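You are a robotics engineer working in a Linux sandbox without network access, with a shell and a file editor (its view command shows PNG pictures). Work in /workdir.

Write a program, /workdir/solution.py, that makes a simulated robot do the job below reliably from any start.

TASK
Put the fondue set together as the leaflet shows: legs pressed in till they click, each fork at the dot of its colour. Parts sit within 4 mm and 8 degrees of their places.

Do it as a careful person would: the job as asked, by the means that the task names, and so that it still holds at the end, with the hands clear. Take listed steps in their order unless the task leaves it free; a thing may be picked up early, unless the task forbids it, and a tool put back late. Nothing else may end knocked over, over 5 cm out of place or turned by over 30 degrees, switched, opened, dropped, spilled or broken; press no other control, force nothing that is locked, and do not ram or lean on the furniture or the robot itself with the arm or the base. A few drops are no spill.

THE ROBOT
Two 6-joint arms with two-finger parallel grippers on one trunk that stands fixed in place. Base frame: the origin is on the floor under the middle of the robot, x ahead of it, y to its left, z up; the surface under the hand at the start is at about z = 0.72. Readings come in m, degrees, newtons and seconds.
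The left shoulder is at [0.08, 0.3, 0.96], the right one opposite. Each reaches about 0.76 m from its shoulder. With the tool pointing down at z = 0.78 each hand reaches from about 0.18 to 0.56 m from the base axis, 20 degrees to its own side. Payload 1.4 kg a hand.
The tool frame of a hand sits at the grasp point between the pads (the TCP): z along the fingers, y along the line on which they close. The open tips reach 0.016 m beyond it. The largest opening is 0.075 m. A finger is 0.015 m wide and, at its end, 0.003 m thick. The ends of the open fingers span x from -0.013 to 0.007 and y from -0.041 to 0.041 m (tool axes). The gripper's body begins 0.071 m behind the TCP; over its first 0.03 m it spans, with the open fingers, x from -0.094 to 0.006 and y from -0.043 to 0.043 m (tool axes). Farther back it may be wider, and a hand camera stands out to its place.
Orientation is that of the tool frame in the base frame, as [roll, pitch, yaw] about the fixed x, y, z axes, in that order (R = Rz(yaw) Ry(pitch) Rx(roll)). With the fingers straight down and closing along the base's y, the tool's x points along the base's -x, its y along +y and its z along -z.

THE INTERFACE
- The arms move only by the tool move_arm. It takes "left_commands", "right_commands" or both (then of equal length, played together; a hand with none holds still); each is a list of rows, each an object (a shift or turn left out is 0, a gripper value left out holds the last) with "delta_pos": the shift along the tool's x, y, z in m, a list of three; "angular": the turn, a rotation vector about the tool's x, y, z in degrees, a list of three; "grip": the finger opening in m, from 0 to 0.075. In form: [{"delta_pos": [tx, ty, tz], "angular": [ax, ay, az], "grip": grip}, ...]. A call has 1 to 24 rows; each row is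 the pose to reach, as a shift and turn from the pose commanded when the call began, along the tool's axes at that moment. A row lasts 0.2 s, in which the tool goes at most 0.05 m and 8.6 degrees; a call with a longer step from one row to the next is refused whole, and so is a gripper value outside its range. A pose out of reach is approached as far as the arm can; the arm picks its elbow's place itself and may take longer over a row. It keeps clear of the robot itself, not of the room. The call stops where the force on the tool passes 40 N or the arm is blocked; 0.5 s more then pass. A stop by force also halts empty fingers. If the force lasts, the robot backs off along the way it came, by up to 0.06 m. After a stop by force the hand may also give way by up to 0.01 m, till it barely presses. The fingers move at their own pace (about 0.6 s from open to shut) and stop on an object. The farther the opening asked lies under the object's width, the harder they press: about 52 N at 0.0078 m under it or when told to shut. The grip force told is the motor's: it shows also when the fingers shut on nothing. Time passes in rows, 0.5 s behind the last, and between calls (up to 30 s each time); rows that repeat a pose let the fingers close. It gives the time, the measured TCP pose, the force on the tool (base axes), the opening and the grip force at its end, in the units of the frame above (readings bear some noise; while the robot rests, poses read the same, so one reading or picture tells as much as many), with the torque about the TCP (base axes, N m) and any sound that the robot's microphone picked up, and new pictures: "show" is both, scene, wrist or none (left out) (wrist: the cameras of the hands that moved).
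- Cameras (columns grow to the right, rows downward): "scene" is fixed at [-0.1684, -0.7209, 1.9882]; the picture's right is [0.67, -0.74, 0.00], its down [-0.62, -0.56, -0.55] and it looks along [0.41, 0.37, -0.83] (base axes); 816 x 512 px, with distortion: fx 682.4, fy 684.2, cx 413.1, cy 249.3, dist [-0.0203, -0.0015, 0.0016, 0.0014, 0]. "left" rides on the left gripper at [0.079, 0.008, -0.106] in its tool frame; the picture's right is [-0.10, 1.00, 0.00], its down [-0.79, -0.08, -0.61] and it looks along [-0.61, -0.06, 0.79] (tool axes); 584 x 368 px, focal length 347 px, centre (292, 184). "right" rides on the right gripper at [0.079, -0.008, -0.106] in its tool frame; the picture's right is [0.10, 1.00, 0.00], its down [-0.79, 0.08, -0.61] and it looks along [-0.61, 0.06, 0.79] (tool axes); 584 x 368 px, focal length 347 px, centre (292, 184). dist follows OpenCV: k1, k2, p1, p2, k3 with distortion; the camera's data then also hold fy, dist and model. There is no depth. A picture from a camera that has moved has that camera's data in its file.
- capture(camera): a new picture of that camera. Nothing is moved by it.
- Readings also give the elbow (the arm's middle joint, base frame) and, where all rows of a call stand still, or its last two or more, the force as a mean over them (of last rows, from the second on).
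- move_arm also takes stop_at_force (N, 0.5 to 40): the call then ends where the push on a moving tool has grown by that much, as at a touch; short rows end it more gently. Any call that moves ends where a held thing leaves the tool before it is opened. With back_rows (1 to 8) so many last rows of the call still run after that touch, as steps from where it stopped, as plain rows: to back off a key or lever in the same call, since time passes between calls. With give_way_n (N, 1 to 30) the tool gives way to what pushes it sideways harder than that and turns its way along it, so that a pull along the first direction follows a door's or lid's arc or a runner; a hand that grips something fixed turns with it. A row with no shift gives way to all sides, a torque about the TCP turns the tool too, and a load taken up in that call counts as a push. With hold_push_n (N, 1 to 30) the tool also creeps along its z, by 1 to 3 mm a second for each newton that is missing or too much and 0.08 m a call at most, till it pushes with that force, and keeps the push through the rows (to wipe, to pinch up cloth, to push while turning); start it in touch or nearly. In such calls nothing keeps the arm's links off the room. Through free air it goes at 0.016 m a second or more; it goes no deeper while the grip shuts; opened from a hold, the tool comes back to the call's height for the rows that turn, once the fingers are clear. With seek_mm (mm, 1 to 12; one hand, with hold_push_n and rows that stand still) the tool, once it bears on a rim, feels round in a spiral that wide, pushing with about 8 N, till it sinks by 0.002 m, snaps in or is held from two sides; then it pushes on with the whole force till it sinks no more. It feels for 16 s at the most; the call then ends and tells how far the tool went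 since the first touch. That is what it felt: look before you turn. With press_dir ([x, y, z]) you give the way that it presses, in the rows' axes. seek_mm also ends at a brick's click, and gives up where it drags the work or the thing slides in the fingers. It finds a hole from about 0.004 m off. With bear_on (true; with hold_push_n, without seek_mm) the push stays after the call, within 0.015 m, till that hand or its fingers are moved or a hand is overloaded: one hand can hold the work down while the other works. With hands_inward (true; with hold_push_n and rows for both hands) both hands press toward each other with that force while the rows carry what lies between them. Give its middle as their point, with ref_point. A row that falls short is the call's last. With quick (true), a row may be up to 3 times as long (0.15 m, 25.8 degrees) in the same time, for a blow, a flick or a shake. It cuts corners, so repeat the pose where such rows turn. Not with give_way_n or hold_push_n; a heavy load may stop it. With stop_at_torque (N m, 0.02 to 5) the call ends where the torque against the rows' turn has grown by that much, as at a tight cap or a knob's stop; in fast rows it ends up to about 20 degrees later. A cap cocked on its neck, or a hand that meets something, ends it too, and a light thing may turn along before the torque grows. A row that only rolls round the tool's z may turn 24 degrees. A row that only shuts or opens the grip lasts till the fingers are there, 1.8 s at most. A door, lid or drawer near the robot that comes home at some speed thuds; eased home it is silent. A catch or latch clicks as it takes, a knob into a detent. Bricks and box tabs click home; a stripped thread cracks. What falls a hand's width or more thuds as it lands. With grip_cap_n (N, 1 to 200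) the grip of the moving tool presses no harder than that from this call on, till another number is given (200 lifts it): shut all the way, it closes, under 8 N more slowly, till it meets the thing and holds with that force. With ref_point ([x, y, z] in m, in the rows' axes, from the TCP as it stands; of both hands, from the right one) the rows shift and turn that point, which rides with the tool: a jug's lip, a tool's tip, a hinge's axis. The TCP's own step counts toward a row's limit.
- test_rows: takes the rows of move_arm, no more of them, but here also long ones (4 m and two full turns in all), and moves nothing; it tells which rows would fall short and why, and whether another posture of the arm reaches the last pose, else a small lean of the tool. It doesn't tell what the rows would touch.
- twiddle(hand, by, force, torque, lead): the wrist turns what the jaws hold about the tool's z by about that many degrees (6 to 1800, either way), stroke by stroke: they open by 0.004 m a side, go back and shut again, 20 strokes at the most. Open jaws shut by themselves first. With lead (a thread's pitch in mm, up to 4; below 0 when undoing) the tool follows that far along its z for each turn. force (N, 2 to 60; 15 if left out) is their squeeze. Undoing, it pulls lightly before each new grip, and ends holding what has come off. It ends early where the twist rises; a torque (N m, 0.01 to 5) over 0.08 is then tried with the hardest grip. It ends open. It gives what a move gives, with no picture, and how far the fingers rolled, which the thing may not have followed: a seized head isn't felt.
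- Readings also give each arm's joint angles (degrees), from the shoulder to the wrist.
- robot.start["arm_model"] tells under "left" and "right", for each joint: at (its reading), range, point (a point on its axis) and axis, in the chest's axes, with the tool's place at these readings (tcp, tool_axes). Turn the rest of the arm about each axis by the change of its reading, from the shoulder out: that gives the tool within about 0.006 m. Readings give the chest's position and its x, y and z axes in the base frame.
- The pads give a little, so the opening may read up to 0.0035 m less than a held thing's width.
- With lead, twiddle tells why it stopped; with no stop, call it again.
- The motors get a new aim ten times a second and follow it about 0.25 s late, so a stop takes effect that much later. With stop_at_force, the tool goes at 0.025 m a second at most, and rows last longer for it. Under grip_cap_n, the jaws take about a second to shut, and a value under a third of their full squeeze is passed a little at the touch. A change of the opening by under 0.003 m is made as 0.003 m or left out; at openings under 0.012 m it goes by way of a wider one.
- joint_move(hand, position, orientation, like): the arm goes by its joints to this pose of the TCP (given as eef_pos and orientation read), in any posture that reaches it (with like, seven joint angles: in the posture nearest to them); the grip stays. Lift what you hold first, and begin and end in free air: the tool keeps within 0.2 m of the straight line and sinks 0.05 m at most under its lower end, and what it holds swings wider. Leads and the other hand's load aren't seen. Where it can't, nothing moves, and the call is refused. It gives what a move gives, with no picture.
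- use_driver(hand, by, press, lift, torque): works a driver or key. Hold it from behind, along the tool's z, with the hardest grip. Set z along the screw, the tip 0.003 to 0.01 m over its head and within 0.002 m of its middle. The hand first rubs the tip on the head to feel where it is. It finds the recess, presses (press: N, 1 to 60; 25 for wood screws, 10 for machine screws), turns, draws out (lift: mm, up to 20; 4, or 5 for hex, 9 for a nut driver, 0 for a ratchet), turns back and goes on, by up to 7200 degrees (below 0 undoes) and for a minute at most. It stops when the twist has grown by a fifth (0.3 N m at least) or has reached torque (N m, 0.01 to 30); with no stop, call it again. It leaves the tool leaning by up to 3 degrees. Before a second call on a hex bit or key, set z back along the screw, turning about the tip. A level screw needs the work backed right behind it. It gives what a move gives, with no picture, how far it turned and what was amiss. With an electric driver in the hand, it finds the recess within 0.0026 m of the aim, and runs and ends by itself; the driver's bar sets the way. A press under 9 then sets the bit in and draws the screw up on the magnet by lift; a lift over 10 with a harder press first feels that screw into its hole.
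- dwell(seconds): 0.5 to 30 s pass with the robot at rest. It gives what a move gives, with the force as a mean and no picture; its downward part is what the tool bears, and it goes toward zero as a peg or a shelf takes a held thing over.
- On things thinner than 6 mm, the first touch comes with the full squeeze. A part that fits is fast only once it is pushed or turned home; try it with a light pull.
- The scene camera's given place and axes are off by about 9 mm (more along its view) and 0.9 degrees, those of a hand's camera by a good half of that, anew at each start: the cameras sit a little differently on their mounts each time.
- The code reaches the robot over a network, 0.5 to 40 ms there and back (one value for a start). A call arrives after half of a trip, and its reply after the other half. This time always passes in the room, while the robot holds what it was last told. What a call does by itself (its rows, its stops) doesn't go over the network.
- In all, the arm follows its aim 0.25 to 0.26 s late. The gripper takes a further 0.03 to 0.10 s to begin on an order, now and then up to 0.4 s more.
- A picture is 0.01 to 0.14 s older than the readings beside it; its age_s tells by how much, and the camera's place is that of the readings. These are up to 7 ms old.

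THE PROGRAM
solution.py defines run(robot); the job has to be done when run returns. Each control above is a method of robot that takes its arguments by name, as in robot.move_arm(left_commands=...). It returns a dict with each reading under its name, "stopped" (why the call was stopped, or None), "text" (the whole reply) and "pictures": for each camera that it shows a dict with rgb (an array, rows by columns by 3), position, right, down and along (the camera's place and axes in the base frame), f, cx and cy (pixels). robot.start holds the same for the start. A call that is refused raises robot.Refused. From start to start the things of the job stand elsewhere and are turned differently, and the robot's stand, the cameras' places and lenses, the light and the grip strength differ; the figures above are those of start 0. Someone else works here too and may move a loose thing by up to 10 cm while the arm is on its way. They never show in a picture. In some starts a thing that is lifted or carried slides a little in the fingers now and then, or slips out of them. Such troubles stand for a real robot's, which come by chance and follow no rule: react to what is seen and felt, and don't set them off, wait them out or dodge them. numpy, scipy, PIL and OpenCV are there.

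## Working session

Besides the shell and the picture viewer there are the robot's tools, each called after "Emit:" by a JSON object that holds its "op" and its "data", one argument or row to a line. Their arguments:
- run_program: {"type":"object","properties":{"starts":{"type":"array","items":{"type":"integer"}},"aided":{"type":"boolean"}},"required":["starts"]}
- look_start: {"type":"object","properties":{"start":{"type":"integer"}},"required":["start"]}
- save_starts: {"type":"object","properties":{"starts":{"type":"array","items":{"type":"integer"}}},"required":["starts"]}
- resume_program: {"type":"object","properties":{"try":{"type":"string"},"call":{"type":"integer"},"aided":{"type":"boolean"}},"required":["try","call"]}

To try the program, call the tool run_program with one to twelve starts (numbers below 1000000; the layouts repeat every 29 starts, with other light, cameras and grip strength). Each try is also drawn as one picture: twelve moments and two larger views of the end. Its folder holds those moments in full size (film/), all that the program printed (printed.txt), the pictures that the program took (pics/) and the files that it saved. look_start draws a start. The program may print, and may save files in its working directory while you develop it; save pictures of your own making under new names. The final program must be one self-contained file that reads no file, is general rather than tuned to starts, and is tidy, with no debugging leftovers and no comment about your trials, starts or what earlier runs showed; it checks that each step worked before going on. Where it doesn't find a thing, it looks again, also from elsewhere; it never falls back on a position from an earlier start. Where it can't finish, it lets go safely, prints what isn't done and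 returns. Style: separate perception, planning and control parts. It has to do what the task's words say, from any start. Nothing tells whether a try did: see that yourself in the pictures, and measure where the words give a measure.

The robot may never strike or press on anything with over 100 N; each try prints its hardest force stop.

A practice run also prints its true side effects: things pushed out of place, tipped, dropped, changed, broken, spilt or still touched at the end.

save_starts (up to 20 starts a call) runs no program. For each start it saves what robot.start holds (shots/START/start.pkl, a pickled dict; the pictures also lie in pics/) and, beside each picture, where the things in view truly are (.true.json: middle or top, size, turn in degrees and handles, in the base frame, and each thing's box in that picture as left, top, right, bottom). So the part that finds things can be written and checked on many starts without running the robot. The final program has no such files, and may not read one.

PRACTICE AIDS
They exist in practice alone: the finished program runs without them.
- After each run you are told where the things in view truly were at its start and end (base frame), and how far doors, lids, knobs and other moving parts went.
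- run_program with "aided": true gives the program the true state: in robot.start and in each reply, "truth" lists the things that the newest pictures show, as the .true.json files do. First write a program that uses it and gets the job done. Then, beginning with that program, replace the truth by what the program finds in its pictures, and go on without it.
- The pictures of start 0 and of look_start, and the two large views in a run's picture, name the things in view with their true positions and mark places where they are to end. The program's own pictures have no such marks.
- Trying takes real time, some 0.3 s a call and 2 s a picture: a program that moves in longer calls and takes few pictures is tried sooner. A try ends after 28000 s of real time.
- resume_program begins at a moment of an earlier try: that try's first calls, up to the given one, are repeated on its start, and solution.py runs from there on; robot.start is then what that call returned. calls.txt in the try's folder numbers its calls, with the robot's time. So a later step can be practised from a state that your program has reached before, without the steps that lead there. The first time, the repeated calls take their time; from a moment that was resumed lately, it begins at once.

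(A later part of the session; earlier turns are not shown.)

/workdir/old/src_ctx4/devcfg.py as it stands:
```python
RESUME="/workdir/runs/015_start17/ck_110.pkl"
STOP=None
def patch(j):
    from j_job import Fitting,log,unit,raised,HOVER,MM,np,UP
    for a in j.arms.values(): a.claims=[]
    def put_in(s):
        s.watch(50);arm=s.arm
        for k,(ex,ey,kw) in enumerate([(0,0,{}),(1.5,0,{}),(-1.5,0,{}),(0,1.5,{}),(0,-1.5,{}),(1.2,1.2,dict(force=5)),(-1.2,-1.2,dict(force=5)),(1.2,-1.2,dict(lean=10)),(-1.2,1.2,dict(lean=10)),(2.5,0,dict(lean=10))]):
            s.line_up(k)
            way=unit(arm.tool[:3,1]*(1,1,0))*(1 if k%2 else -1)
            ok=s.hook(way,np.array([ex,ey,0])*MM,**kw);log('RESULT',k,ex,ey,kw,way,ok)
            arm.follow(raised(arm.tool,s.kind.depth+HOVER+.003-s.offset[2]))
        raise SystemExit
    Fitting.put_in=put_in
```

```bash
cd /workdir && cat src/i_hands.py
```

```text
from h_eyes import *

# =============================================================================
# Control: taking a part, setting it down, and fitting it into its place
# =============================================================================

HOVER = 0.0025            # how far over the lip of its place a part is lined up
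SPOTS = lattice((0.0036, 0.0036, 0), 0.0003)      # where its place may truly be, from where the cameras put it
SEEN = 0.35               # the share of a part's edges that shows if it is where it is thought to be


class Worker(Explorer):
    """Handles one part at a time."""

    def __init__(self, robot):
        super().__init__(robot)
        self.doubts = 0           # how many looks in a row have not shown the base where it should be

    def look(self, arm):
        """A view from a hand's camera. Where it shows the base, that corrects what is thought of the arm."""
        scene, view = self.scene, self.snap(arm)
        if any(orient(view, anchors, 0.006, scene.things()) is not None for anchors in (scene.assembly(), [scene.base])):
            self.doubts = 0
            arm.set_bias(step_between(arm.calibration.truth(arm.reading), view.pose @ inverse(arm.mount)))
        elif support([view], scene.base, scene.things())[1] > 120:
            shot('nobase', [view], scene.assembly(), scene.things())  # dev
            log('DOUBT', arm.side)  # dev
            self.doubts += 1
            if self.doubts % 2 == 0:
                raise Lost(scene.base, "the base is not where it was")
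        return view

    def inspect(self, arm, part, reach):
        """Finds anew, with a hand's camera, a part that lies in front of the fingers."""
        view, before = self.look(arm) if self.scene.is_on_base(part) else self.snap(arm), part.pose
        share = track([view], part, self.scene.things(), (reach, reach, 0.004), 1 if part.stuck else 8)
        log('inspect', part.name, share, 'moved', (part.place - before[:3, 3]) / MM, 'tilt', tilt_of(part.pose), 'bias', arm.bias[:3] / MM)  # dev
        shot('inspect', [view], [part, self.scene.base], self.scene.things())  # dev
        if share is not None and share < 0.4:
            part.pose = before
            raise Lost(part, f"the {part.name} is not where it was")

    def approach(self, part, transfer):
        """Brings the open hand over a part and looks at it. Returns whether the part lies as the plan has it."""
        arm, stop, before = self.arms[transfer.side], transfer.take, part.pose
        self.make_way(arm)
        arm.grip(stop.gap)
        self.go(arm, shifted(stop.tool, stop.away))
        self.inspect(arm, part, 0.01)
        stop.tool = part.pose @ inverse(before) @ stop.tool
        return apart(before, part.pose)[0] < 0.003 and before[:3, 2] @ part.pose[:3, 2] > np.cos(np.radians(3))

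    def take(self, part, transfer):
        """Goes down to a part, grips it and lifts it free."""
        arm, stop, grip = self.arms[transfer.side], transfer.take, transfer.grip
        hold = inverse(part.pose) @ stop.tool
        try:
            arm.settle(shifted(stop.tool, stop.away), 0.002, tries=2)
            arm.follow(shifted(stop.tool, unit(stop.away) * 0.008))
            self.inspect(arm, part, 0.004)
            arm.settle(part.pose @ hold, MM)
            log('at grip', (arm.tool[:3, 3] - (part.pose @ hold)[:3, 3]) / MM, arm.force)  # dev
            if arm.miss(part.pose @ hold) > 0.005:
                raise Trouble(f"the fingers do not get to the {part.name}")
            arm.grip(0)
            log('gap', arm.gap / MM, transfer.grip.width / MM, arm.told('grip_force'), arm.force)  # dev
            if not max(0.3 * grip.width, grip.width - 0.005) < arm.gap < grip.width + 0.003:
                raise Trouble(f"the fingers did not close on the {part.name}")
        except Trouble as trouble:
            arm.grip(stop.gap)
            arm.slide(shifted(stop.tool, stop.away))
            raise Lost(part, str(trouble)) from trouble
        part.origin, part.pose = part.pose, part.pose @ hold @ inverse(grip.shut)
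        arm.width = min(grip.width, arm.gap + MM)
        arm.hold(part)
        arm.held[1, 3] -= (arm.held @ grip.shut)[1, 3]
        arm.follow(shifted(arm.tool, stop.lift))
        if not part.kind.is_rod:          # one view does not tell how a rod leans
            centred = arm.held
            self.measure(arm, [self.snap(arm)])
            if abs(arm.held[1, 3] - centred[1, 3]) > 0.003:       # the pads leave it no room for that
                arm.held, part.pose = centred, arm.tool @ centred

    def measure(self, arm, views, bearers=()):
        """Finds how the held part sits in the fingers, and where the parts that are to bear it stand.

        Returns whether the views agree that it is in the fingers.
        """
        part, things, before = arm.part, self.scene.things(), arm.held
        for reach, angles, needed in ((0.006, (-12, -6, 6, 12), SEEN), (0.014, range(-48, 49, 8), LIKELY)):
            part.pose = arm.tool @ arm.held
            share = track(views, part, things, reach, 3, [arm.tool @ pose(rot_y(angle)) @ arm.held for angle in angles])
            if share is None or share > needed:
                break
        is_seen = share is not None and share > needed
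        if not is_seen:
            part.pose = arm.tool @ arm.held
        else:
            priors = {part: (part.pose, spread(2, 2)), **{body: (body.pose, spread((1, 1, 0.7), 0.7)) for body in bearers}}
            if len(views) > 1:
                priors.update({view: (view.pose, spread(1.5, 0.3)) for view in views})
            fit(list(product(views, [part, self.scene.base, *bearers])), priors, things, (1.5, 1, 1))
            arm.set_bias(step_between(arm.calibration.truth(arm.reading), views[0].pose @ inverse(arm.mount)), False)
            arm.hold(part)
        log('measure', len(views), share, 'slid', (arm.held - before)[:3, 3] / MM, turn_of(arm.held[:3, :3] @ before[:3, :3].T), 'bias', arm.bias[:3] / MM, 'gap', arm.gap / MM)  # dev
        shot('measure', views, [part, self.scene.base, *bearers], things)  # dev
        return is_seen or share is None

    def let_go(self, arm, stop):
        arm.hold(None)
        arm.grip(stop.gap)
        arm.slide(shifted(arm.tool, stop.away / 3))
        arm.follow(shifted(arm.tool, stop.away * 2 / 3))

    def set_down(self, arm, places):
        """Sets the held part down at the first of these poses that its grip allows."""
        part, bodies = arm.part, self.scene.obstacles(arm.part)
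        slopes = (0, 7, 14, 22, 32) if part.kind.is_rod else (0,)     # a rod may have to be leant on its lower end
        stops = (Station(arm, part.kind, raised(sloped(part.kind, T, slope), height), bodies, grips=[arm.grasp]).best(0)
                 for height in (0, 0.01, 0.025) for slope in slopes for T in places)
        stop = next(filter(None, stops), None)
        if not stop:
            raise Trouble(f"there is no place to put the {part.name} down")
        rest = stop.tool @ arm.held
        log('set down', part.name, rest[:3, 3] / MM, tilt_of(rest))  # dev
        self.make_way(arm)
        self.go(arm, shifted(stop.tool, stop.lift))
        self.measure(arm, [self.snap(arm)])
        arm.follow(raised(rest, 0.005) @ inverse(arm.held))
        arm.press(3, 9)
        self.let_go(arm, stop)
        middle = Body(part.shape, rest).middle
        level = align(rest[:3, 2], rest[:3, 2] * (1, 1, 0)) if part.kind.is_rod else np.eye(3)
        part.pose = part.kind.resting(level @ rest[:3, :3], np.r_[middle[:2], self.scene.ground([middle])])
        self.inspect(arm, part, 0.01)

    def deliver(self, arm, seat):
        """Sets the held part in its place, lets go and backs off."""
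        part = seat.wants = arm.part
        stops = (seat_station(arm, seat, self.scene.obstacles(part), [arm.grasp], drop).best(0) for drop in part.kind.drops)
        stop = next(filter(None, stops), None)
        if not stop:
            raise Misheld(f"the {part.name} cannot be put in as it sits in the fingers")
        fitting = FITTINGS.get(part.name, Fitting)(self, arm, seat, stop)
        self.make_way(arm)
        self.go(arm, fitting.goal(seat.clear + 0.008))
        arm.claims = [stop.tool, shifted(stop.tool, stop.away)]
        try:
            fitting.put_in()
            self.let_go(arm, stop)
        except Trouble:
            if arm.part:
                fitting.withdraw(seat.clear + 0.008)
            raise
        finally:
            arm.claims = []
        fitting.confirm()

    def drag_base(self, arm, hold, way):
        """Pinches the base, the tool's pose on it being hold, and slides it by this way."""
        base, back = self.scene.base, pose(p=(0, 0, -0.04))
        self.make_way(arm)
        arm.grip(0.04)
        self.go(arm, base.pose @ hold @ back)
        self.look(arm)
        try:
            arm.follow(base.pose @ hold)
            arm.settle(base.pose @ hold, MM)
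            arm.grip(0)
            if arm.gap < 0.008:
                raise Trouble("the fingers did not close on the base")
            hold = inverse(base.pose) @ arm.tool
            arm.drag_along(way)
            log('dragged', (arm.tool[:3, 3] - (base.pose @ hold)[:3, 3] - way) / MM, arm.force, arm.gap / MM)  # dev
            self.scene.move_base(arm.tool @ inverse(hold))
        finally:
            arm.grip(0.04)
            log('released', (arm.tool[:3, 3] - (base.pose @ hold)[:3, 3]) / MM, arm.force)  # dev
            arm.slide(arm.tool @ back)


class Fitting:
    """One hand puts a part into its place while the other one's camera watches."""

    ATTEMPTS = 6

    def __init__(self, worker, arm, seat, stop):
        self.worker, self.arm, self.seat, self.part, self.kind = worker, arm, seat, arm.part, seat.kind
        self.eye, self.watching = worker.arms[other(arm.side)], False
        release = inverse(seat.pose) @ stop.tool @ arm.held
        self.spin, self.drop = pose(release[:3, :3]), release[2, 3]
        self.bearers = [] if seat.bearer is seat.base else [seat.bearer]
        self.foot = UP * (self.kind.shape.bounds[0, 2] + MM)
        self.levers = self.foot[None]         # the points of the part that have to be lined up
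        self.spot, self.chances = np.zeros(3), np.exp(-0.5 * (norm(SPOTS, axis=1) / 0.0012) ** 2)

    def goal(self, height):
        """The tool's pose with the part so high over its place."""
        return raised(self.seat.pose @ self.spin, height) @ inverse(self.arm.held)

    def hover(self):
        """The tool's pose with the part just over the lip of its place, at the spot that is to be tried next."""
        return shifted(self.goal(self.kind.depth + HOVER), self.spot)

    def rule_out(self, offset):
        """Notes that the part did not go in at this offset, and picks the likeliest spot that is left."""
        play = self.kind.play
        self.chances *= 1 - 0.85 * np.exp(-(norm(SPOTS[:, :2] - offset[:2], axis=1) / play) ** 4)
        fits = np.exp(-norm(SPOTS[:, None] - SPOTS, axis=2) ** 2 / (play ** 2 + (0.7 * MM) ** 2))
        self.spot = SPOTS[(fits @ self.chances).argmax()]

    @property
    def offset(self):
        """From its place to the part's lower end."""
        return apply(self.part.pose, self.foot) - apply(self.seat.pose, self.foot)

    def watch(self, swing=0, slant=50):
        """Points the free hand's camera at where the part meets its place. Returns whether it could."""
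        skin = self.part.skin
        rim = skin[skin[:, 2] < skin[:, 2].min() + (0.06 if self.kind.name == "fork" else 0.008)]
        rim = rim[::max(1, len(rim) // 12)]
        points = np.vstack([rim, rim - UP * (self.offset[2] - self.kind.depth)])
        direction = looking(bearing(points.mean(0) - SHOULDER[self.eye.side]) + swing, slant)
        moved = self.worker.aim(self.eye, points, 0.17 + 0.6 * np.ptp(rim[:, 0]), direction, self.part, self.seat.bearer)
        self.watching |= moved
        return moved

    def views(self):
        return [self.worker.look(arm) for arm in (self.arm, self.eye)[:1 + self.watching]]

    def measure(self):
        return self.worker.measure(self.arm, self.views(), self.bearers)

    def settle(self, tool, tolerance, tries):
        return self.arm.settle(tool, tolerance, apply(self.arm.held, self.levers), tries, -UP)

    def withdraw(self, height):
        """Draws the part straight up till it is so high over its place."""
        if self.offset[2] < height - MM:
            self.arm.follow(raised(self.arm.tool, height - self.offset[2]))

    def line_up(self, attempt):
        """Brings the part just over the lip of its place, by what the cameras show. Returns whether it is there."""
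        for n in range(4):
            if not (self.measure() or self.watch(30 * (-1) ** attempt) and self.measure()):
                raise Trouble(f"the {self.part.name} is not to be seen in the fingers")
            miss = norm(self.offset[:2] - self.spot[:2])
            log('hover', self.offset / MM, 'tilt', tilt_of(self.part.pose), 'yaw', wrap(yaw_of(self.part.pose) - yaw_of(self.seat.pose @ self.spin)))  # dev
            if miss > 0.003:
                self.withdraw(self.kind.depth + 0.004)
                self.arm.slide(self.goal(max(self.offset[2], self.kind.depth + 0.005 + miss / 3)))
            if miss < 0.008 and not self.settle(self.hover(), 0.15 * MM + 0.3 * self.kind.play, 4):
                self.withdraw(self.kind.depth + 0.012)
            elif (n or attempt) and miss < (0.003 if n < 2 else 0.005):
                log('settled', self.offset / MM, 'tilt', tilt_of(self.part.pose), self.arm.force)  # dev
                return True
        return False

    def is_in(self):
        """Whether the part, under a light push, has sunk below the lip of its place."""
        return self.offset[2] < self.kind.depth - min(0.005, 0.5 * self.kind.depth + 0.0012)

    def enter(self, attempt):
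        """Lets the part down at one spot after another, the likeliest first. Returns whether it went in."""
        for n in range(2 + attempt):
            if n:
                self.withdraw(self.kind.depth + HOVER + MM)
                self.settle(self.hover(), 0.7 * MM, 2)
            self.arm.press(4, 8)
            log('pecked', self.offset / MM, 'tilt', tilt_of(self.part.pose), self.arm.force)  # dev
            if self.is_in():
                return True
            self.rule_out(self.offset)
        return False

    def lower(self):
        """Takes a part that is past the lip all the way down. Returns whether it is seen to be there."""
        if self.offset[2] > 0.0005:
            self.arm.press(4, 6 + int(self.offset[2] / 0.0016))
            log('pressed', self.offset / MM, 'tilt', tilt_of(self.part.pose), self.arm.force)  # dev
        is_seen = self.measure()
        log('down', self.offset / MM, 'tilt', tilt_of(self.part.pose))  # dev
        return is_seen and self.offset[2] < 0.0025 and norm(self.offset[:2]) < 0.006

    def put_in(self):
        self.watch()
        for attempt in range(self.ATTEMPTS):
            if self.line_up(attempt) and self.enter(attempt) and self.lower():
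                return
            self.withdraw(self.kind.depth + HOVER + 0.003)
        raise Misheld(f"the {self.part.name} does not go into its place")

    def confirm(self):
        """Looks whether the part, let go, sits in its place; in doubt, from another side too."""
        part, scene, left_at = self.part, self.worker.scene, self.part.pose
        scene.lost.append(part)
        views = self.views()
        for is_last in (False, True):
            part.pose = self.seat.pose @ self.spin
            share = track(views, part, scene.things(), 0.006, 3, [left_at])
            log('PLACED', part.name, share, self.offset / MM, 'tilt', tilt_of(part.pose), 'yaw', wrap(yaw_of(part.pose) - yaw_of(self.seat.pose)))  # dev
            shot('placed', views, [part, scene.base, *self.bearers], scene.things())  # dev
            if share is None or share > SEEN and self.seat.holds(part.pose):
                scene.lost.remove(part)
                part.seat = self.seat
                return
            if is_last or not self.watch(45 * SIGN[self.eye.side]):
                raise Trouble(f"the {part.name} did not stay in its place")
            views.append(self.worker.look(self.eye))


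class TinFitting(Fitting):
    """The fingers would meet the burner's rim, so the tin is let go just over the burner's floor."""

    def lower(self):
        if self.offset[2] > self.drop + MM:
            self.arm.slide(raised(self.arm.tool, self.drop - self.offset[2]))
        is_seen = self.measure()
        log('down', self.offset / MM, 'tilt', tilt_of(self.part.pose))  # dev
        return is_seen and self.offset[2] < self.drop + 0.004 and norm(self.offset[:2]) < 0.005


class CoverFitting(Fitting):
    """The cover fits too closely to be let down level."""

    ATTEMPTS, LEAN, OUT, DRAW = 8, 8.0, 0.0025, 0.004

    def enter(self, attempt):
        """Lets one side down outside the burner's rim, draws it against the rim, and levels the cover."""
        arm = self.arm
        way = unit(arm.tool[:3, 1] * (1, 1, 0)) * (-1) ** attempt
        level = self.goal(self.kind.depth + HOVER) @ arm.held

        def tool(aside, lean):
            return nudged(level, np.r_[way * aside, np.cross(UP, way) * np.radians(lean)]) @ inverse(arm.held)

        self.settle(tool(self.OUT, self.LEAN), 0.7 * MM, 3)
        arm.press(3, 4, [*(tool(aside, self.LEAN) for aside in np.linspace(self.OUT, -self.DRAW, 7)),
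                         *(tool(-self.DRAW, lean) for lean in np.linspace(self.LEAN, 0, 7)),
                         *(tool(aside, 0) for aside in np.linspace(-self.DRAW, 0, 6))])
        log('hooked', self.offset / MM, 'tilt', tilt_of(self.part.pose), arm.force)  # dev
        return self.is_in()


class LegFitting(Fitting):
    """A leg is home only once it has clicked."""

    def __init__(self, worker, *arguments):
        super().__init__(worker, *arguments)
        self.clicks = worker.link.clicks

    @property
    def has_clicked(self):
        return self.worker.link.clicks > self.clicks

    def lower(self):
        """Presses the leg home. A leaning hand is pushed aside by that and would jam the leg, so it gives way."""
        self.arm.press(4, 6 + max(0, int(self.offset[2] / 0.0016)))
        if self.offset[2] > 0.006 and not self.has_clicked:
            return False
        for force, gives_way in ((26, tilt_of(self.arm.tool) < 147), (29, True)):
            if not self.has_clicked:
                self.arm.press(force, 10, **({"give_way_n": 2} if gives_way else {}))
                log('clicked', force, gives_way, self.offset / MM, 'tilt', tilt_of(self.part.pose), self.arm.force, re.findall('heard.*', self.arm.link.reply['text']))  # dev
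        return True

    def confirm(self):
        """A leg that has not clicked is left standing in its socket, to be gripped anew."""
        self.part.pose = self.seat.pose
        if not self.has_clicked:
            raise Trouble("the leg did not click")
        self.part.seat = self.seat


class ForkFitting(Fitting):
    """A fork's tip is out of its own hand's sight, so the other hand looks at it from two sides."""

    ATTEMPTS = 14

    def __init__(self, *arguments):
        super().__init__(*arguments)
        self.swings = [-45 * SIGN[self.eye.side], 25 * SIGN[self.eye.side]]

    def watch(self, swing=0, slant=60):
        self.swings.reverse()
        return super().watch(swing + self.swings[0], slant)

    def measure(self):
        views = self.views()
        if self.watch():
            views.append(self.worker.look(self.eye))
        return self.worker.measure(self.arm, views)

    def enter(self, attempt):
        """Lets the fork down once: a push turns it in the fingers, so it has to be looked at before the next."""
        offset = self.offset
        self.arm.press(2.5, 8)
        log('pecked', self.offset / MM, 'tilt', tilt_of(self.part.pose), self.arm.force)  # dev
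        if not self.is_in():
            self.rule_out(offset)
        return self.is_in()

    def sink(self, height):
        """Lets the fork down, under a light push, till it is so high over its place. Returns whether it got there."""
        while self.offset[2] > height:
            before = self.offset[2]
            self.arm.press(3, 5 + min(4, int((before - height) / 0.004)))
            log('sunk', self.offset / MM, 'tilt', tilt_of(self.part.pose), self.arm.force)  # dev
            if self.offset[2] > height:
                if before - self.offset[2] < 0.004:
                    return False
                self.arm.slide(self.goal(self.offset[2]))
        return True

    def lower(self):
        if not (self.sink(self.kind.depth - 0.03) and self.measure()):
            return False
        mouth = self.seat.pose[:3, 3] - self.part.place
        log('in hole', np.cross(mouth, self.part.pose[:3, 2]) / MM, 'tilt', tilt_of(self.part.pose))  # dev
        if norm(np.cross(mouth, self.part.pose[:3, 2])) > 0.005:
            return False
        self.arm.slide(self.goal(self.offset[2]))
        self.sink(0.002)
        is_seen = self.worker.measure(self.arm, self.views())
        log('down', self.offset / MM, 'tilt', tilt_of(self.part.pose))  # dev
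        return is_seen and norm(self.part.place - self.seat.pose[:3, 3]) < 0.008


class RingFitting(Fitting):
    """The ring's three eyes have to go over the legs' pins at once."""

    def __init__(self, worker, *arguments):
        super().__init__(worker, *arguments)
        self.bearers = worker.scene.named("leg")
        self.levers = np.insert(np.subtract(SOCKETS, CENTRE) * MM, 2, 0, axis=1)


FITTINGS = {"tin": TinFitting, "cover": CoverFitting, "leg": LegFitting, "fork": ForkFitting, "ring": RingFitting}
```

```bash
cd /workdir && cat src/j_job.py; cat devsolution.py build.py src/head.txt src/devcfg.py src/devhooks.py; cat sim.py ck.py sub.py lg
```

```text
from i_hands import *

# =============================================================================
# Control: the job, step by step
# =============================================================================


class Job(Worker):
    """Puts the set together."""

    MOST_TROUBLES, MOST_STEPS = 25, 200

    def __init__(self, robot):
        super().__init__(robot)
        self.planner = Planner(self.arms.values(), self.scene)
        self.seats = {}                   # the places of the steps that have been begun
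        self.errands = []                 # the place for the part in hand, once for each try that is left
        self.shut_in = []                 # the parts for which the base has been dragged aside
        self.dragged = np.zeros(3)        # how far the hands have moved the base
        self.pushes = 0                   # how often they have tried to push it back
        self.is_checked = True            # whether the finished set has been looked over

    def read_colours(self, seats):
        """Gives each place in the rail the fork that has the colour of its dot."""
        arm, scene, forks = self.arms["right"], self.scene, self.scene.named("fork")
        rack, caps, dots = Body(FULL_RACK, scene.rack.pose), [None] * 6, [None] * 6
        self.make_way(arm)
        for swing, slant in ((0, 50), (25, 35), (-25, 60)):
            points = np.array([apply(fork.pose, UP * 0.075) for fork in forks])
            if self.aim(arm, points, 0.27, looking(yaw_of(scene.rack.pose) - 60 + swing, slant + 5), *forks):
                view = self.snap(arm)
                if orient(view, [rack], 0.008) is not None:
                    caps = [cap_tint(view, fork, scene.things(fork)) if tint is None else tint for fork, tint in zip(forks, caps)]
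                shot('caps', [view], [rack])  # dev
            points = apply(scene.base.pose, np.insert(DOTS, 2, RAIL + 1, axis=1) * MM)
            if self.aim(arm, points, 0.27, looking(yaw_of(scene.base.pose) + swing, slant - 5)):
                view = self.look(arm)
                dots = [dot_tint(view, scene.base, dot, scene.things()) if tint is None else tint for dot, tint in zip(DOTS, dots)]
                shot('dots', [view], [scene.base])  # dev
            if all(tint is not None for tint in caps + dots):
                for seat, k in zip(seats, match_colours(caps, dots)):
                    seat.wants = forks[k]
                log('colours', match_colours(caps, dots), 'caps', np.array(caps) * 10, 'dots', np.array(dots) * 10)  # dev
                return
        raise Trouble("the colours of the forks and the dots are not all to be seen")

    def open_seats(self):
        """The empty places of the first step that is not done."""
        for name in STEPS:
            if name not in self.seats:
                seats = self.scene.seats(name)
                if name == "fork":
                    self.read_colours(seats)
                self.seats[name] = sorted(seats, key=lambda seat: -seat.at[0] if name != "fork" else -seat.at[1])
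            seats = [seat for seat in self.seats[name] if all(part.seat is not seat for part in self.scene.parts)]
            if seats:
                return seats
        return []

    def fetch(self, part, plan):
        """Takes a part as the plan, a function, says; plans anew if the part lies otherwise. Returns the Transfer."""
        for _ in range(2):
            transfer = plan()
            if not transfer:
                raise Trouble(f"there is no way to take the {part.name}")
            log('====', part.name, transfer.side, transfer.cost, 'from', part.place / MM, 'lean', 180 - tilt_of(transfer.take.tool), 'grip', transfer.grip.tool[:3, 3] / MM, 'open', transfer.take.gap / MM)  # dev
            self.planner.tried.append((part, transfer.side, transfer.grip))
            if self.approach(part, transfer):
                break
            self.planner.tried.pop()
        self.take(part, transfer)
        return transfer

    def fetch_for(self, seats, part, transfer):
        """Takes up a part for the first of these seats."""
        transfers, self.errands = [transfer], [seats[0]] * 3
        self.fetch(part, lambda: transfers.pop() if transfers else self.planner.direct(seats, part)[1])

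    def park(self, part, transfer):
        """Takes a part and puts it down where it is better placed."""
        transfers, self.errands = [transfer], []
        transfer = self.fetch(part, lambda: transfers.pop() if transfers else self.planner.between(part, transfer.rest))
        self.set_down(self.arms[transfer.side], [transfer.rest, *self.planner.parking_places(part, transfer.rest[:3, 3])])
        checkpoint('park')  # dev

    def shift_base(self, goal):
        haul, before = self.planner.haul(goal), self.scene.base.place
        log('==== haul', (goal[:3, 3] - before) / MM, haul and (haul[0].side, haul[1][:3, 3] / MM, 180 - tilt_of(haul[1])))  # dev
        self.scene.lost.append(self.scene.base)
        self.drag_base(*haul, goal[:3, 3] - before)
        self.dragged += self.scene.base.place - before
        checkpoint('haul')  # dev

    def drag_base_aside(self, part):
        """Moves the base if it keeps the hands from a part. Returns whether it was moved."""
        goal = self.planner.base_aside(part)
        if goal is not None:
            self.shut_in = [part, *(waiting for waiting in self.shut_in if waiting is not part)]
            self.shift_base(goal)
        return goal is not None

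    def bring_out(self, part):
        """Takes up a part for which the base has made way, so that the base can go back; unless it is due, parks it."""
        if self.drag_base_aside(part):
            return
        seats = self.open_seats()
        is_due = seats[0].kind is part.kind and seats[0].wants in (None, part)
        transfer = is_due and self.planner.direct(seats, part)[1]
        if transfer:
            self.fetch_for(seats, part, transfer)
        else:
            home = Body(BASE_BULK, shifted(self.scene.base.pose, -self.dragged))
            relay = self.planner.relay(part, avoid=[home])
            if relay:
                self.park(part, relay)
        self.shut_in.remove(part)

    def push_base_back(self):
        """Slides the base back to about where it stood, as far as there is room."""
        self.pushes += 1
        for rest in (0.008, 0.02, 0.03):
            goal = shifted(self.scene.base.pose, unit(self.dragged) * rest - self.dragged)
            if self.planner.haul(goal):
                return self.shift_base(goal)

    def free(self, part):
        """Moves what keeps the hands from a part, if anything does. Returns whether something was moved."""
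        blocker = self.planner.blocker(part)
        transfer = blocker and self.planner.relay(blocker, avoid=[Body(ELBOW_ROOM, pose(p=part.middle))])
        if transfer:
            self.park(blocker, transfer)
        return bool(transfer) or self.drag_base_aside(part)

    def fill(self, seats):
        """Takes up a part for the first of these seats, or does what has to be done before that."""
        planner = self.planner
        is_first_leg = seats[0].kind.name == "leg" and len(seats) == seats[0].kind.count
        if is_first_leg and any(self.drag_base_aside(part) for part in self.scene.loose() if not part.stuck):
            return            # the base is best dragged by an empty socket
        part, transfer = planner.direct(seats)
        cost = transfer.cost if transfer else np.inf
        if cost > planner.EASY and not (part.stuck and transfer):
            if self.free(part):
                return
            relay = planner.relay(part, seats[0], cost - planner.RELAY)
            if relay:
                self.park(part, relay)
                return
        self.fetch_for(seats, part, transfer)

    def find(self, thing):
        """Finds a lost thing again; a part may turn out to sit in its place."""
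        if thing is self.scene.base:
            self.relocate_base()
        else:
            taken = [part.seat for part in self.scene.parts]
            seats = [seat for seat in self.seats.get(thing.name, ()) if seat not in taken and seat.wants in (None, thing)]
            self.search(thing, [thing.origin, *(seat.pose for seat in seats)])
            if thing.name != "leg":
                thing.seat = next((seat for seat in seats if seat.holds(thing.pose)), None)
        self.scene.lost.remove(thing)

    def check(self):
        """Looks the set over from several sides; a part that a hand may have knocked out of its place counts as lost."""
        scene = self.scene
        views = self.circle(scene.base.middle[None], [(True, 0, 35, 0.33), (False, 0, 40, 0.33), (True, 30, 55, 0.33)],
                            *scene.assembly())
        views = [view for view in views if orient(view, [scene.base], 0.012, scene.things()) is not None]
        for part in (part for name in ("cup", "fork", "pot", "guard") for part in scene.named(name) if views):
            seen, (as_left, length) = Part(part.kind, part.pose), support(views, part, scene.things())
            share = track(views, seen, scene.things(part), 0.006, 3)
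            log('check', part.name, share, as_left, length, (seen.place - part.seat.pose[:3, 3]) / MM, tilt_of(seen.pose))  # dev
            if share is not None and length > 30 and (share < 0.3 or share > as_left + 0.25 and not part.seat.holds(seen.pose)):
                scene.lost.append(part)
        shot('check', views, scene.assembly(), scene.things())  # dev
        for part in scene.lost:
            part.seat = None
        self.is_checked = True

    def step(self):
        """Does the next thing that is called for. Returns whether there was any."""
        holder = next((arm for arm in self.arms.values() if arm.part), None)
        if self.scene.base in self.scene.lost:
            self.find(self.scene.base)
        elif holder and self.errands:
            self.deliver(holder, self.errands.pop())
            self.is_checked = bool(self.scene.loose())
            checkpoint('placed')  # dev
        elif holder:
            self.set_down(holder, self.planner.parking_places(holder.part, holder.part.middle))
        elif self.scene.lost:
            self.find(self.scene.lost[0])
        elif self.shut_in:
            self.bring_out(self.shut_in[0])
        elif norm(self.dragged) > 0.035 and self.pushes < 3:
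            self.push_base_back()
        elif not self.is_checked:
            self.check()
        elif self.open_seats():
            self.fill(self.open_seats())
        else:
            return False
        return True

    def assemble(self):
        troubles = []
        for _ in range(self.MOST_STEPS):
            try:
                if not self.step():
                    return
            except Trouble as trouble:
                log('Trouble', trouble)  # dev
                troubles.append((str(trouble), len(self.scene.loose())))
                if len(troubles) > self.MOST_TROUBLES or troubles.count(troubles[-1]) > (4 if isinstance(trouble, Lost) else 3):
                    raise
                print(f"Trying again: {trouble}.")
                if isinstance(trouble, Misheld):
                    self.errands = []
                doubted = trouble.thing if isinstance(trouble, Lost) else isinstance(trouble, Bumped) and self.scene.base
                if doubted and doubted not in self.scene.lost:
                    self.scene.lost.append(doubted)
                checkpoint('trouble')  # dev

    def finish(self):
        """Lets go of what is still held, takes the hands clear and tells what is not done."""
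        for arm in self.arms.values():
            with suppress(Trouble):
                if arm.part:
                    self.set_down(arm, self.planner.parking_places(arm.part, arm.part.middle))
        for arm in self.arms.values():
            with suppress(Trouble):
                self.make_way(arm)
        seated = [part.name for part in self.scene.parts if part.seat]
        undone = [f"{kind.count - seated.count(name)} x {name}" for name, kind in KINDS.items() if seated.count(name) < kind.count]
        print(f"Not in place: {', '.join(undone)}." if undone else "The fondue set is put together.")

    def run(self):
        try:
            if not self.scene.base:  # dev
                self.survey()  # dev
                checkpoint('survey')  # dev
            #final self.survey()
            self.assemble()
        except Trouble as trouble:
            print(f"Giving up: {trouble}.")
        self.finish()
import os;os.environ['OMP_NUM_THREADS']='1';os.environ['OPENBLAS_NUM_THREADS']='1'
import sys,shutil;sys.dont_write_bytecode=True
shutil.copytree('/workdir/src','src',dirs_exist_ok=True);sys.path.insert(0,os.path.abspath('src'))
from j_job import *
import devhooks,devcfg,traceback
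cv2.setNumThreads(1);Job.MOST_TROUBLES=10
def run(robot):
    robot=devhooks.Counted(robot)
    if devcfg.RESUME:
        job,robot.count=devhooks.load(devcfg.RESUME,robot);job.link.reply=robot.start;getattr(devcfg,'patch',lambda j:0)(job)
    else: job=Job(robot)
    devhooks.STATE['job']=job
    try: job.run()
    except SystemExit: pass
    except Exception: devhooks.log(traceback.format_exc());print(traceback.format_exc()[-150:])
"""Joins src/ into one file: python3 build.py OUT"""
import re,sys
mods='a_geometry b_arm c_models d_edges e_perception f_planning g_control h_eyes i_hands j_job'.split()
head=open('/workdir/src/head.txt').read();parts=[]
for m in mods:
    L=[l for l in open(f'/workdir/src/{m}.py').read().split('\n') if not re.match(r'from [a-j]_\w+ import \*',l) and not l.endswith('# dev')]
    parts.append('\n'.join(L).replace('#final ','').strip('\n'))
s=head+'\n\n\n'.join(parts)+'\n\n\ndef run(robot):\n    cv2.setNumThreads(1)\n    Job(robot).run()\n'
s=re.sub(r'\n{4,}','\n\n\n',s)
assert not re.search(r'\b(log|shot|checkpoint)\(',s.replace('np.log(','')) and 'dev' not in s
compile(s,'solution.py','exec');open(sys.argv[1],'w').write(s);print(len(s.split('\n')),'lines')
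"""Puts a fondue set together as its leaflet shows.

The hands' cameras fit models of the base and of each part to the edges in their pictures. A planner
picks hand, grip and path for one part after another. One hand then puts the part in while the
other one watches, and each part is looked at again before the next step is begun.
"""

RESUME=None
STOP=None
import os,pickle,time,io,copy
import numpy as np
STATE={'job':None,'n':0}
def fmt(x):
    if isinstance(x,np.ndarray): return np.array2string(x,precision=1,suppress_small=True,separator=',',floatmode='fixed').replace(' ','')
    if isinstance(x,(float,np.floating)): return f'{x:.2f}'
    return str(x)
def log(*a):
    j=STATE['job']
    if j is None: print(*map(fmt,a));return
    with open('log.txt','a') as f: print(f'[{j.robot.count}]',*map(fmt,a),file=f)
def shapes():
    import c_models as M
    d={'kind:'+n:k for n,k in M.KINDS.items()};d.update({'shape:'+n:k.shape for n,k in M.KINDS.items()})
    d.update({'g:'+n:v for n,v in vars(M).items() if isinstance(v,M.Shape)});return d
def dump(obj,f,robot=None):
    ids={id(v):k for k,v in shapes().items()}
    if robot is not None: ids[id(robot)]='robot'
    class P(pickle.Pickler):
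        def persistent_id(s,o): return ids.get(id(o))
    with open(f,'wb') as h: P(h).dump(obj)
def load(f,robot=None):
    d=shapes();d['robot']=robot
    class U(pickle.Unpickler):
        def persistent_load(s,k): return d[k]
    return U(open(f,'rb')).load()
def shot(name,views,bodies,others=()):
    "keeps what a measurement saw, without the pixels"
    j=STATE['job']
    if j is None: return
    vs=[copy.copy(v) for v in views]
    import cv2
    for v in vs: v.rgb=cv2.imencode('.png',v.rgb)[1];v.kept={}
    os.makedirs('shots',exist_ok=True);STATE['n']+=1
    dump((vs,list(bodies),list(others)),f'shots/{j.robot.count:04d}_{name}.pkl')
def checkpoint(name):
    j=STATE['job']
    if j is None: return
    j.link.reply=j.robot.dwell(seconds=.5);dump((j,j.robot.count),f'ck_{j.robot.count}.pkl',j.robot);log('CHECKPOINT',name,'cpu',round(time.process_time()),'t',round(j.link.reply['t']))
    import devcfg
    if getattr(devcfg,'STOP',None)==name: raise SystemExit
class Counted:
    def __init__(s,robot): s.r=robot;s.count=0;s.start=robot.start;s.Refused=robot.Refused
    def __getattr__(s,n):
        f=getattr(s.r,n)
        def g(*a,**k):
            s.count+=1;r=f(*a,**k)
            if n!='capture':
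                with open('raw.txt','a') as h: print(s.count,n,{x:y for x,y in k.items() if 'commands' not in x},[(x[:1],len(y)) for x,y in k.items() if 'commands' in x],r.get('stopped'),'|',' ; '.join(l for l in r.get('text','').split('\n') if not any(w in l[:40] for w in ('chest','elbow','joints allow','joint angles','wrist_torque','orientation'))),file=h)
            return r
        return g
import os;os.environ['OMP_NUM_THREADS']='1'
import sys,time;sys.path.insert(0,'/workdir/src')
from j_job import *
from layouts import truth
np.set_printoptions(precision=3,suppress=True,linewidth=170)
class Rob:
    def __init__(s):
        s.start={}
        for side in SIDES:
            out=-30*SIGN[side];T=pose(attitude(out,20),SHOULDER[side]+heading(out)*.3+UP*.07)
            s.start.update({side+'_eef_pos':T[:3,3],side+'_orientation':Rotation.from_matrix(T[:3,:3]).as_euler('xyz',degrees=True),side+'_finger_gap':.075})
def world(s):
    j=Job(Rob());sc=j.scene;T=truth(s)
    o=[t for t in T if t[0]=='orange fork'][0][1];sc.rack=Body(RACK_SHAPE,pose(p=(o[0]+.09,o[1]-.003,MAT)),'rack')
    for n,c,yaw,tilt in T:
        if n=='base': sc.base=Body(BASE,pose(rot_z(yaw+90),(c[0],c[1],MAT)),'base')
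        elif 'fork' not in n:
            k=KINDS[n];R=rot_z(yaw-90 if n=='pot' else yaw+90)
            if tilt: R=rot_y(tilt if c[0]>.4 else -tilt)@R
            m=k.shape.bounds.mean(0) if n!='ring' else [0,0,.006]
            sc.parts.append(Part(k,pose(R,np.array(c)-R@m)))
    for x,y in ((.45,.2),(.55,.2)):
        if len(sc.named('cup'))<4: sc.parts.append(Part(KINDS['cup'],pose(p=(x,y,MAT))))
    if not sc.named('snuffer'): sc.parts.append(Part(KINDS['snuffer'],pose(p=(.28,-.27,MAT))))
    H=sc.rack.pose@pose(p=HOLDERS_AT);sc.holders=[Body(HOLDER,H@T,'holder') for T in HOLDERS_IN_ROW]
    sc.parts+=[Part(KINDS['leg'],h.pose) for h in sc.holders]+[Part(KINDS['fork'],sc.rack.pose@T) for T in FORKS_IN_RACK]
    sc.leaflet=Body(LEAFLET,sc.rack.pose@pose(p=(.32,.16,TABLE-MAT)),'leaflet')
    return j
def simulate(j):
    sc=j.scene;out=[]
    def fetch(part,plan):
        tr=plan()
        if not tr: raise Trouble('no way '+part.name)
        j.arms[tr.side].part=part;j.last=tr;return tr
    def set_down(arm,places): out.append(f'park {arm.part.name} {j.last.cost:.1f}/{j.last.grip.cost:.1f} w{j.last.grip.width*1000:.0f} l{180-tilt_of(j.last.take.tool):.0f} {(places[0][:2,3]*1000).round()}');arm.part.pose=places[0];arm.part=None
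    def deliver(arm,seat):
        if j.last.cost>2.2 or j.last.grip.width==.005: out.append(f'{arm.part.name} {j.last.cost:.1f}/{j.last.grip.cost:.1f} w{j.last.grip.width*1000:.0f} l{180-tilt_of(j.last.take.tool):.0f}')
        arm.part.pose,arm.part.seat=seat.pose,seat;arm.part=None
    def drag(arm,hold,way): out.append(f'haul {(way[:2]*1000).round()} by {(hold[:3,3]*1000).round()} {180-tilt_of(hold):.0f}');sc.move_base(shifted(sc.base.pose,way))
    def colours(seats):
        for seat,k in zip(seats,[2,4,1,5,0,3]): seat.wants=sc.named('fork')[k]
    j.fetch,j.set_down,j.deliver,j.drag_base,j.read_colours,j.check,j.relocate_base=fetch,set_down,deliver,drag,colours,lambda:setattr(j,'is_checked',True),lambda:0
    import j_job;j_job.log=lambda *a:0
    try:
        for _ in range(90):
            if not j.step(): break
        else: out.append('LOOP')
    except Trouble as e: out.append(f'FAIL {e}')
    return ' | '.join(out)+f' {(j.dragged*1000).round()}'
if __name__=='__main__':
  for s in map(int,sys.argv[1:]):
    t=time.time();r=simulate(world(s));print(s,f'{time.time()-t:.0f}s',r,flush=True)
from show import *
class R: count=0
def job(d,n):
    j=devhooks.load(glob.glob(f'runs/{d}*/ck_{n}.pkl')[0],R())[0];return j
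def gaps(j,a,tool=None):
    r=j.room(a);t=a.tool if tool is None else tool
    out=[(round(Room([b],-9).clearance(a.side,t[None],a.gap)[0]*1000),b.name) for b in r.bodies];return [o for o in out if o[0]<25]
def sub(f,a,b,n=1):
    f='/workdir/src/'+f+'.py';s=open(f).read();assert a in s,(f,a);open(f,'w').write(s.replace(a,b,n))
def between(f,a,b,new):
    "replace from marker a up to (not including) marker b (None: end)"
    f='/workdir/src/'+f+'.py';s=open(f).read();i=s.index(a);j=s.index(b,i+1) if b else len(s);open(f,'w').write(s[:i]+new+s[j:])
#!/bin/bash
# lg RUN [pattern]: condensed log
f=$(ls -d /workdir/runs/$1*|head -1)/log.txt
grep -E "${2:-====|hover|pressed|pecked|FOUND|clicked|down|PLACED|Trouble|Error|line [0-9]+|caps|missing}" $f | sed 's/ bias.*//' | cut -c1-${3:-130}
```

```bash
cd /workdir && diff <(cat /tmp/src_026/c_models.py) src/c_models.py; diff /tmp/src_026/f_planning.py src/f_planning.py; diff /tmp/src_026/b_arm.py src/b_arm.py; ls runs; cat layouts.py | head -30
```

```text
69c69
< BASE_BULK = base_shape().box((111.8, 130.1), (-112, 112), (BOARD, 128.5), edges=False)   # no reaching under the rail
---
> BASE_BULK = base_shape().box((106.5, 134.7), (-125, 125), (BOARD, 128.5), edges=False)   # no reaching under the rail
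90a91
>     span: float = None            # what the open fingers have to pass before that
93c94,95
<         self.shut = self.tool if self.shut is None else self.shut
---
>         if self.shut is None:
>             self.shut, self.span = self.tool, self.width
117,119c119,121
< def grips_at_stretch(radius, top, flare):
<     """Grips on the near wall of a cup that the arm only just reaches. They tip it up as they shut."""
<     def tool(lean, roll, deep):
---
> def grips_at_stretch(radius, top, flare, deep=15.0):
>     """Grips on the near wall of a vessel that the arm only just reaches. They tip it up as they shut."""
>     def tool(lean, roll):
121,122c123
<         above = rot_y(-lean)[:, 0] * 0.5 * deep * np.tan(np.radians(lean - flare))
<         return pose(R, ((-radius, 0, top) - R @ (-4, 0, 15.6 - deep) - above) * MM)
---
>         return pose(R, ((-radius, 0, top) - R @ (-4, 0, 15.6 - deep) - rot_y(-lean)[:, 0] * span(lean) / 2) * MM)
124,125c125,129
<     return [Grip(tool(lean, roll, 11), 6 * MM, 0.06 * lean - 0.5, tool(flare, roll, 11 / np.cos(np.radians(lean - flare))))
<             for lean, roll in product((40, 45, 50, 55, 60), (90, -90))]
---
>     def span(lean):
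>         return deep * np.tan(np.radians(lean - flare))
> 
>     return [Grip(tool(flare + lean, roll), 5 * MM, 0.06 * lean + 0.1, tool(flare, roll), span(flare + lean) * MM)
>             for lean, roll in product((30, 35, 40, 45, 50, 55), (90, -90))]
179,180c183,184
<          grips_across(51.8, {10: 0, 17: 0.4}, lambda z: 8, TILTS, 0.5, (0, 8, 15)), ROUND, 5.3 * MM, 1.6 * MM,
<          {"grey": 0.06}),
---
>          grips_across(51.8, {10: 0, 17: 0.4}, lambda z: 8, TILTS, 0.5, (0, 8, 15)) + grips_at_stretch(24.4, 29.7, 0),
>          ROUND, 5.3 * MM, 1.6 * MM, {"grey": 0.06}),
256,258c260,263
<         """Whether a part at this pose sits well in this place."""
<         turned = np.abs(wrap(yaw_of(T) - yaw_of(self.pose) - self.kind.turns)).min()
<         return norm(T[:3, 3] - self.pose[:3, 3]) < 0.0036 and tilt_of(T) < 5 and turned < 5.5
---
>         """Whether a part seen at this pose sits in this place. One that has missed it stands higher, or tilts."""
>         offset, turned = T[:3, 3] - self.pose[:3, 3], np.abs(wrap(yaw_of(T) - yaw_of(self.pose) - self.kind.turns)).min()
>         is_sunk = -0.006 < offset[2] < 0.0036 and norm(offset[:2]) + 1.5 * max(offset[2], 0) < 0.0065
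>         return is_sunk and tilt_of(T) < 5 and turned < 5.5
278a284
>         self.lost = []            # the things that have to be found again
299a306,309
> 
>     def is_on_base(self, part):
>         """Whether a part is on the base, over it or close by."""
>         return (np.abs(apply(inverse(self.base.pose), part.middle)[:2]) < BASE.bounds[1, :2] + 0.04).all()
47c47,48
<     return 1.5 * np.exp(-slack / 7) + 0.3 * ((q[..., 4] - 90) / 40) ** 2 + 0.3 * (q[..., 5] / 80) ** 2
---
>     stretch = 1.5 * np.exp((STRAIGHT + LEAST_BEND - q[..., 2]) / 4)
>     return 1.5 * np.exp(-slack / 7) + stretch + 0.3 * ((q[..., 4] - 90) / 40) ** 2 + 0.3 * (q[..., 5] / 80) ** 2
95c96
<         gaps = [min(grip.width + extra, OPEN) for extra in self.opening]
---
>         gaps = [min(grip.span + extra, OPEN) for extra in self.opening]
196c197
<     def direct(self, seats):
---
>     def direct(self, seats, part=None):
198c199
<         parts = [seats[0].wants] if seats[0].wants else self.scene.loose(seats[0].kind.name)
---
>         parts = [seats[0].wants or part] if seats[0].wants or part else self.scene.loose(seats[0].kind.name)
315c316
< def creep_out(arm, tool, room, gap, load):
---
> def creep_out(arm, reading, tool, room, load):
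317c318
<     dice, chain, reading = np.random.default_rng(0), [], arm.reading_for(tool)
---
>     dice, chain = np.random.default_rng(0), []
324c325
<         k = np.argmax(0.03 * np.log(np.clip(room.clearance(arm.side, tools, gap, load), 1e-5, 0.022)) + tools[:, 2, 3])
---
>         k = np.argmax(0.03 * np.log(np.clip(room.clearance(arm.side, tools, arm.gap, load), 1e-5, 0.022)) + tools[:, 2, 3])
333,334c334,335
<     def __init__(self, arm, q, room, gap, load, cruise):
<         self.side, self.q, self.room, self.gap, self.load, self.cruise = arm.side, q, room, gap, load, cruise
---
>     def __init__(self, arm, q, tools, room, load, cruise):
>         self.side, self.gap, self.q, self.room, self.load, self.cruise = arm.side, arm.gap, q, room, load, cruise
337,339c338,340
<         self.errors = np.array([step_between(T, arm.truth_for(T)) for T in nodes])
<         self.at_ends = room.clearance(arm.side, np.array([arm.truth_for(T) for T in self.ends]), gap, load)
<         self.own_at_ends = min(self.own.clearance(arm.side, self.ends, gap).min() - MM, 0.004)
---
>         self.errors = np.array([step_between(node, tool) for node, tool in zip(nodes, tools)])
>         self.at_ends = room.clearance(arm.side, tools[:2], arm.gap, load)
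>         self.own_at_ends = min(self.own.clearance(arm.side, self.ends, arm.gap).min() - MM, 0.004)
350c351,352
<         needed = np.minimum(self.at_ends * 0.7, self.at_ends - MM) + 0.2 * norm(offsets, axis=2) * margin / 0.02
---
>         least, gone = np.minimum(self.at_ends * 0.7, self.at_ends - MM), norm(offsets, axis=2)
>         needed = np.maximum(least + 10 * margin * gone, np.minimum(least + 0.3 * gone, MM))
375,376c377,378
< def route(arm, goal, room, gap, load=None, cruise=0.81):
<     """The joint angles at the corners of a clear way to a pose of the tool, or None."""
---
> def route(arm, start, goal, room, load=None, cruise=0.81):
>     """The joint angles at the corners of a clear way from the tool's pose to another, or None."""
381,383c383,385
<             q = np.vstack([q, *(creep_out(arm, T, room, gap, load) for T in (arm.tool, goal))])
<         tools = np.array([arm.truth_for(T) for T in forward(arm.side, q)[0]])
<         clearances = room.clearance(arm.side, tools, gap, load)
---
>             q = np.vstack([q, *(creep_out(arm, reading, tool, room, load) for reading, tool in zip(ends, (start, goal)))])
>         tools = np.array([start, *(arm.truth_for(T) for T in forward(arm.side, q[1:])[0])])
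>         clearances = room.clearance(arm.side, tools, arm.gap, load)
385c387
<         corners = Roadmap(arm, q[free], room, gap, load, cruise).search(margin)
---
>         corners = Roadmap(arm, q[free], tools[free], room, load, cruise).search(margin)
13a14
> LEAST_BEND = 13.0         # with a straighter elbow the arm no longer follows its commands
52c53
<     bend = np.arccos(np.clip(cosine, -1, 1))
---
>     bend = np.arccos(np.clip(cosine, -1, np.cos(np.radians(LEAST_BEND))))
59c60
<     return q, np.minimum(slack, (UPPER_ARM + fore - np.hypot(r, z)) / MM + 1.5)
---
>     return q, np.minimum(slack, (UPPER_ARM + fore - np.hypot(r, z)) / MM - 2)
018_start17
019_start17
020_start17
021_start17
022_start38
022_start46
022_start54
023_start52
023_start53
023_start58
023_start75
024_start59
024_start77
024_start81
024_start82
024_start86
025_start82
026_start106
026_start110
026_start111
026_start115
026_start88
027_start88
028_start88
029_start115
import json,glob,numpy as np
NAMES={'fondue base':'base','fondue burner':'burner','fuel tin':'tin','burner cover':'cover','flame snuffer':'snuffer','pot ring':'ring','fondue pot':'pot','splash guard':'guard','sauce cup':'cup'}
def truth(s):
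    out=[]
    for st in (s%29,s%29+29):
        for f in glob.glob(f'/workdir/shots/{st}/pics/*.true.json'):
            for t in json.load(open(f))['things']:
                n=NAMES.get(t['name'],t['name'].replace(' fondue',''))
                if not any(m==n and np.linalg.norm(np.subtract(c,t['centre']))<.02 for m,c,_,_ in out): out.append((n,t['centre'],t['yaw'],t['tilt']))
    return out
if __name__=='__main__':
    for s in range(29):
        T=truth(s);f=lambda t:f"{t[1][0]*1000:.0f},{t[1][1]*1000:.0f}"+(f"/{t[3]}" if t[3] else '')
        fk=[t for t in T if t[0]=='orange fork']
        print(s,'rack',f(fk[0]) if fk else '?',' '.join(t[0][:3]+' '+f(t)+(f'@{t[2]+90:.0f}' if t[0] in('base','pot','ring') and t[2]!=-90 else '') for t in sorted(T,key=lambda t:t[0]) if 'fork' not in t[0]))
```

```bash
cd /workdir && (timeout 560 python3 sim.py 0 1 5 6 9 2 28 > /tmp/sa.txt 2>&1 & timeout 560 python3 sim.py 11 13 17 20 22 19 24 > /tmp/sb.txt 2>&1; wait); cat /tmp/sa.txt /tmp/sb.txt
```

```text
0 27s  [0. 0. 0.]
1 17s  [0. 0. 0.]
5 14s  [0. 0. 0.]
6 15s  [0. 0. 0.]
9 16s  [0. 0. 0.]
2 17s haul [-92.   0.] by [45. -3. 37.] 40 | haul [84.  0.] by [45. -3. 37.] 40 [-8.  0.  0.]
28 21s haul [-112.    0.] by [49.  6. 37.] 40 | park cup 2.2/1.3 w53 l44 [ 460. -300.] | haul [104.   0.] by [49.  6. 37.] 40 [-8.  0.  0.]
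11 16s  [0. 0. 0.]
13 14s  [0. 0. 0.]
17 14s cup 2.7/1.2 w53 l57 [0. 0. 0.]
20 13s  [0. 0. 0.]
22 19s cup 2.5/1.2 w53 l55 [0. 0. 0.]
19 15s haul [-92.   0.] by [45. -3. 37.] 40 | haul [84.  0.] by [45. -3. 37.] 40 [-8.  0.  0.]
24 21s haul [-71. -24.] by [49.  6. 37.] 40 | park cup 3.5/2.5 w5 l50 [520. 186.] | haul [64. 21.] by [49.  6. 37.] 40 [-8. -3.  0.]
```

```bash
cd /workdir && python3 build.py /tmp/built.py && (python3 -m pyflakes /tmp/built.py 2>&1 | head -20); cmp devsolution.py solution.py; cat src/devcfg.py
```

```text
2945 lines
python3.13: No module named pyflakes
RESUME=None
STOP=None
```

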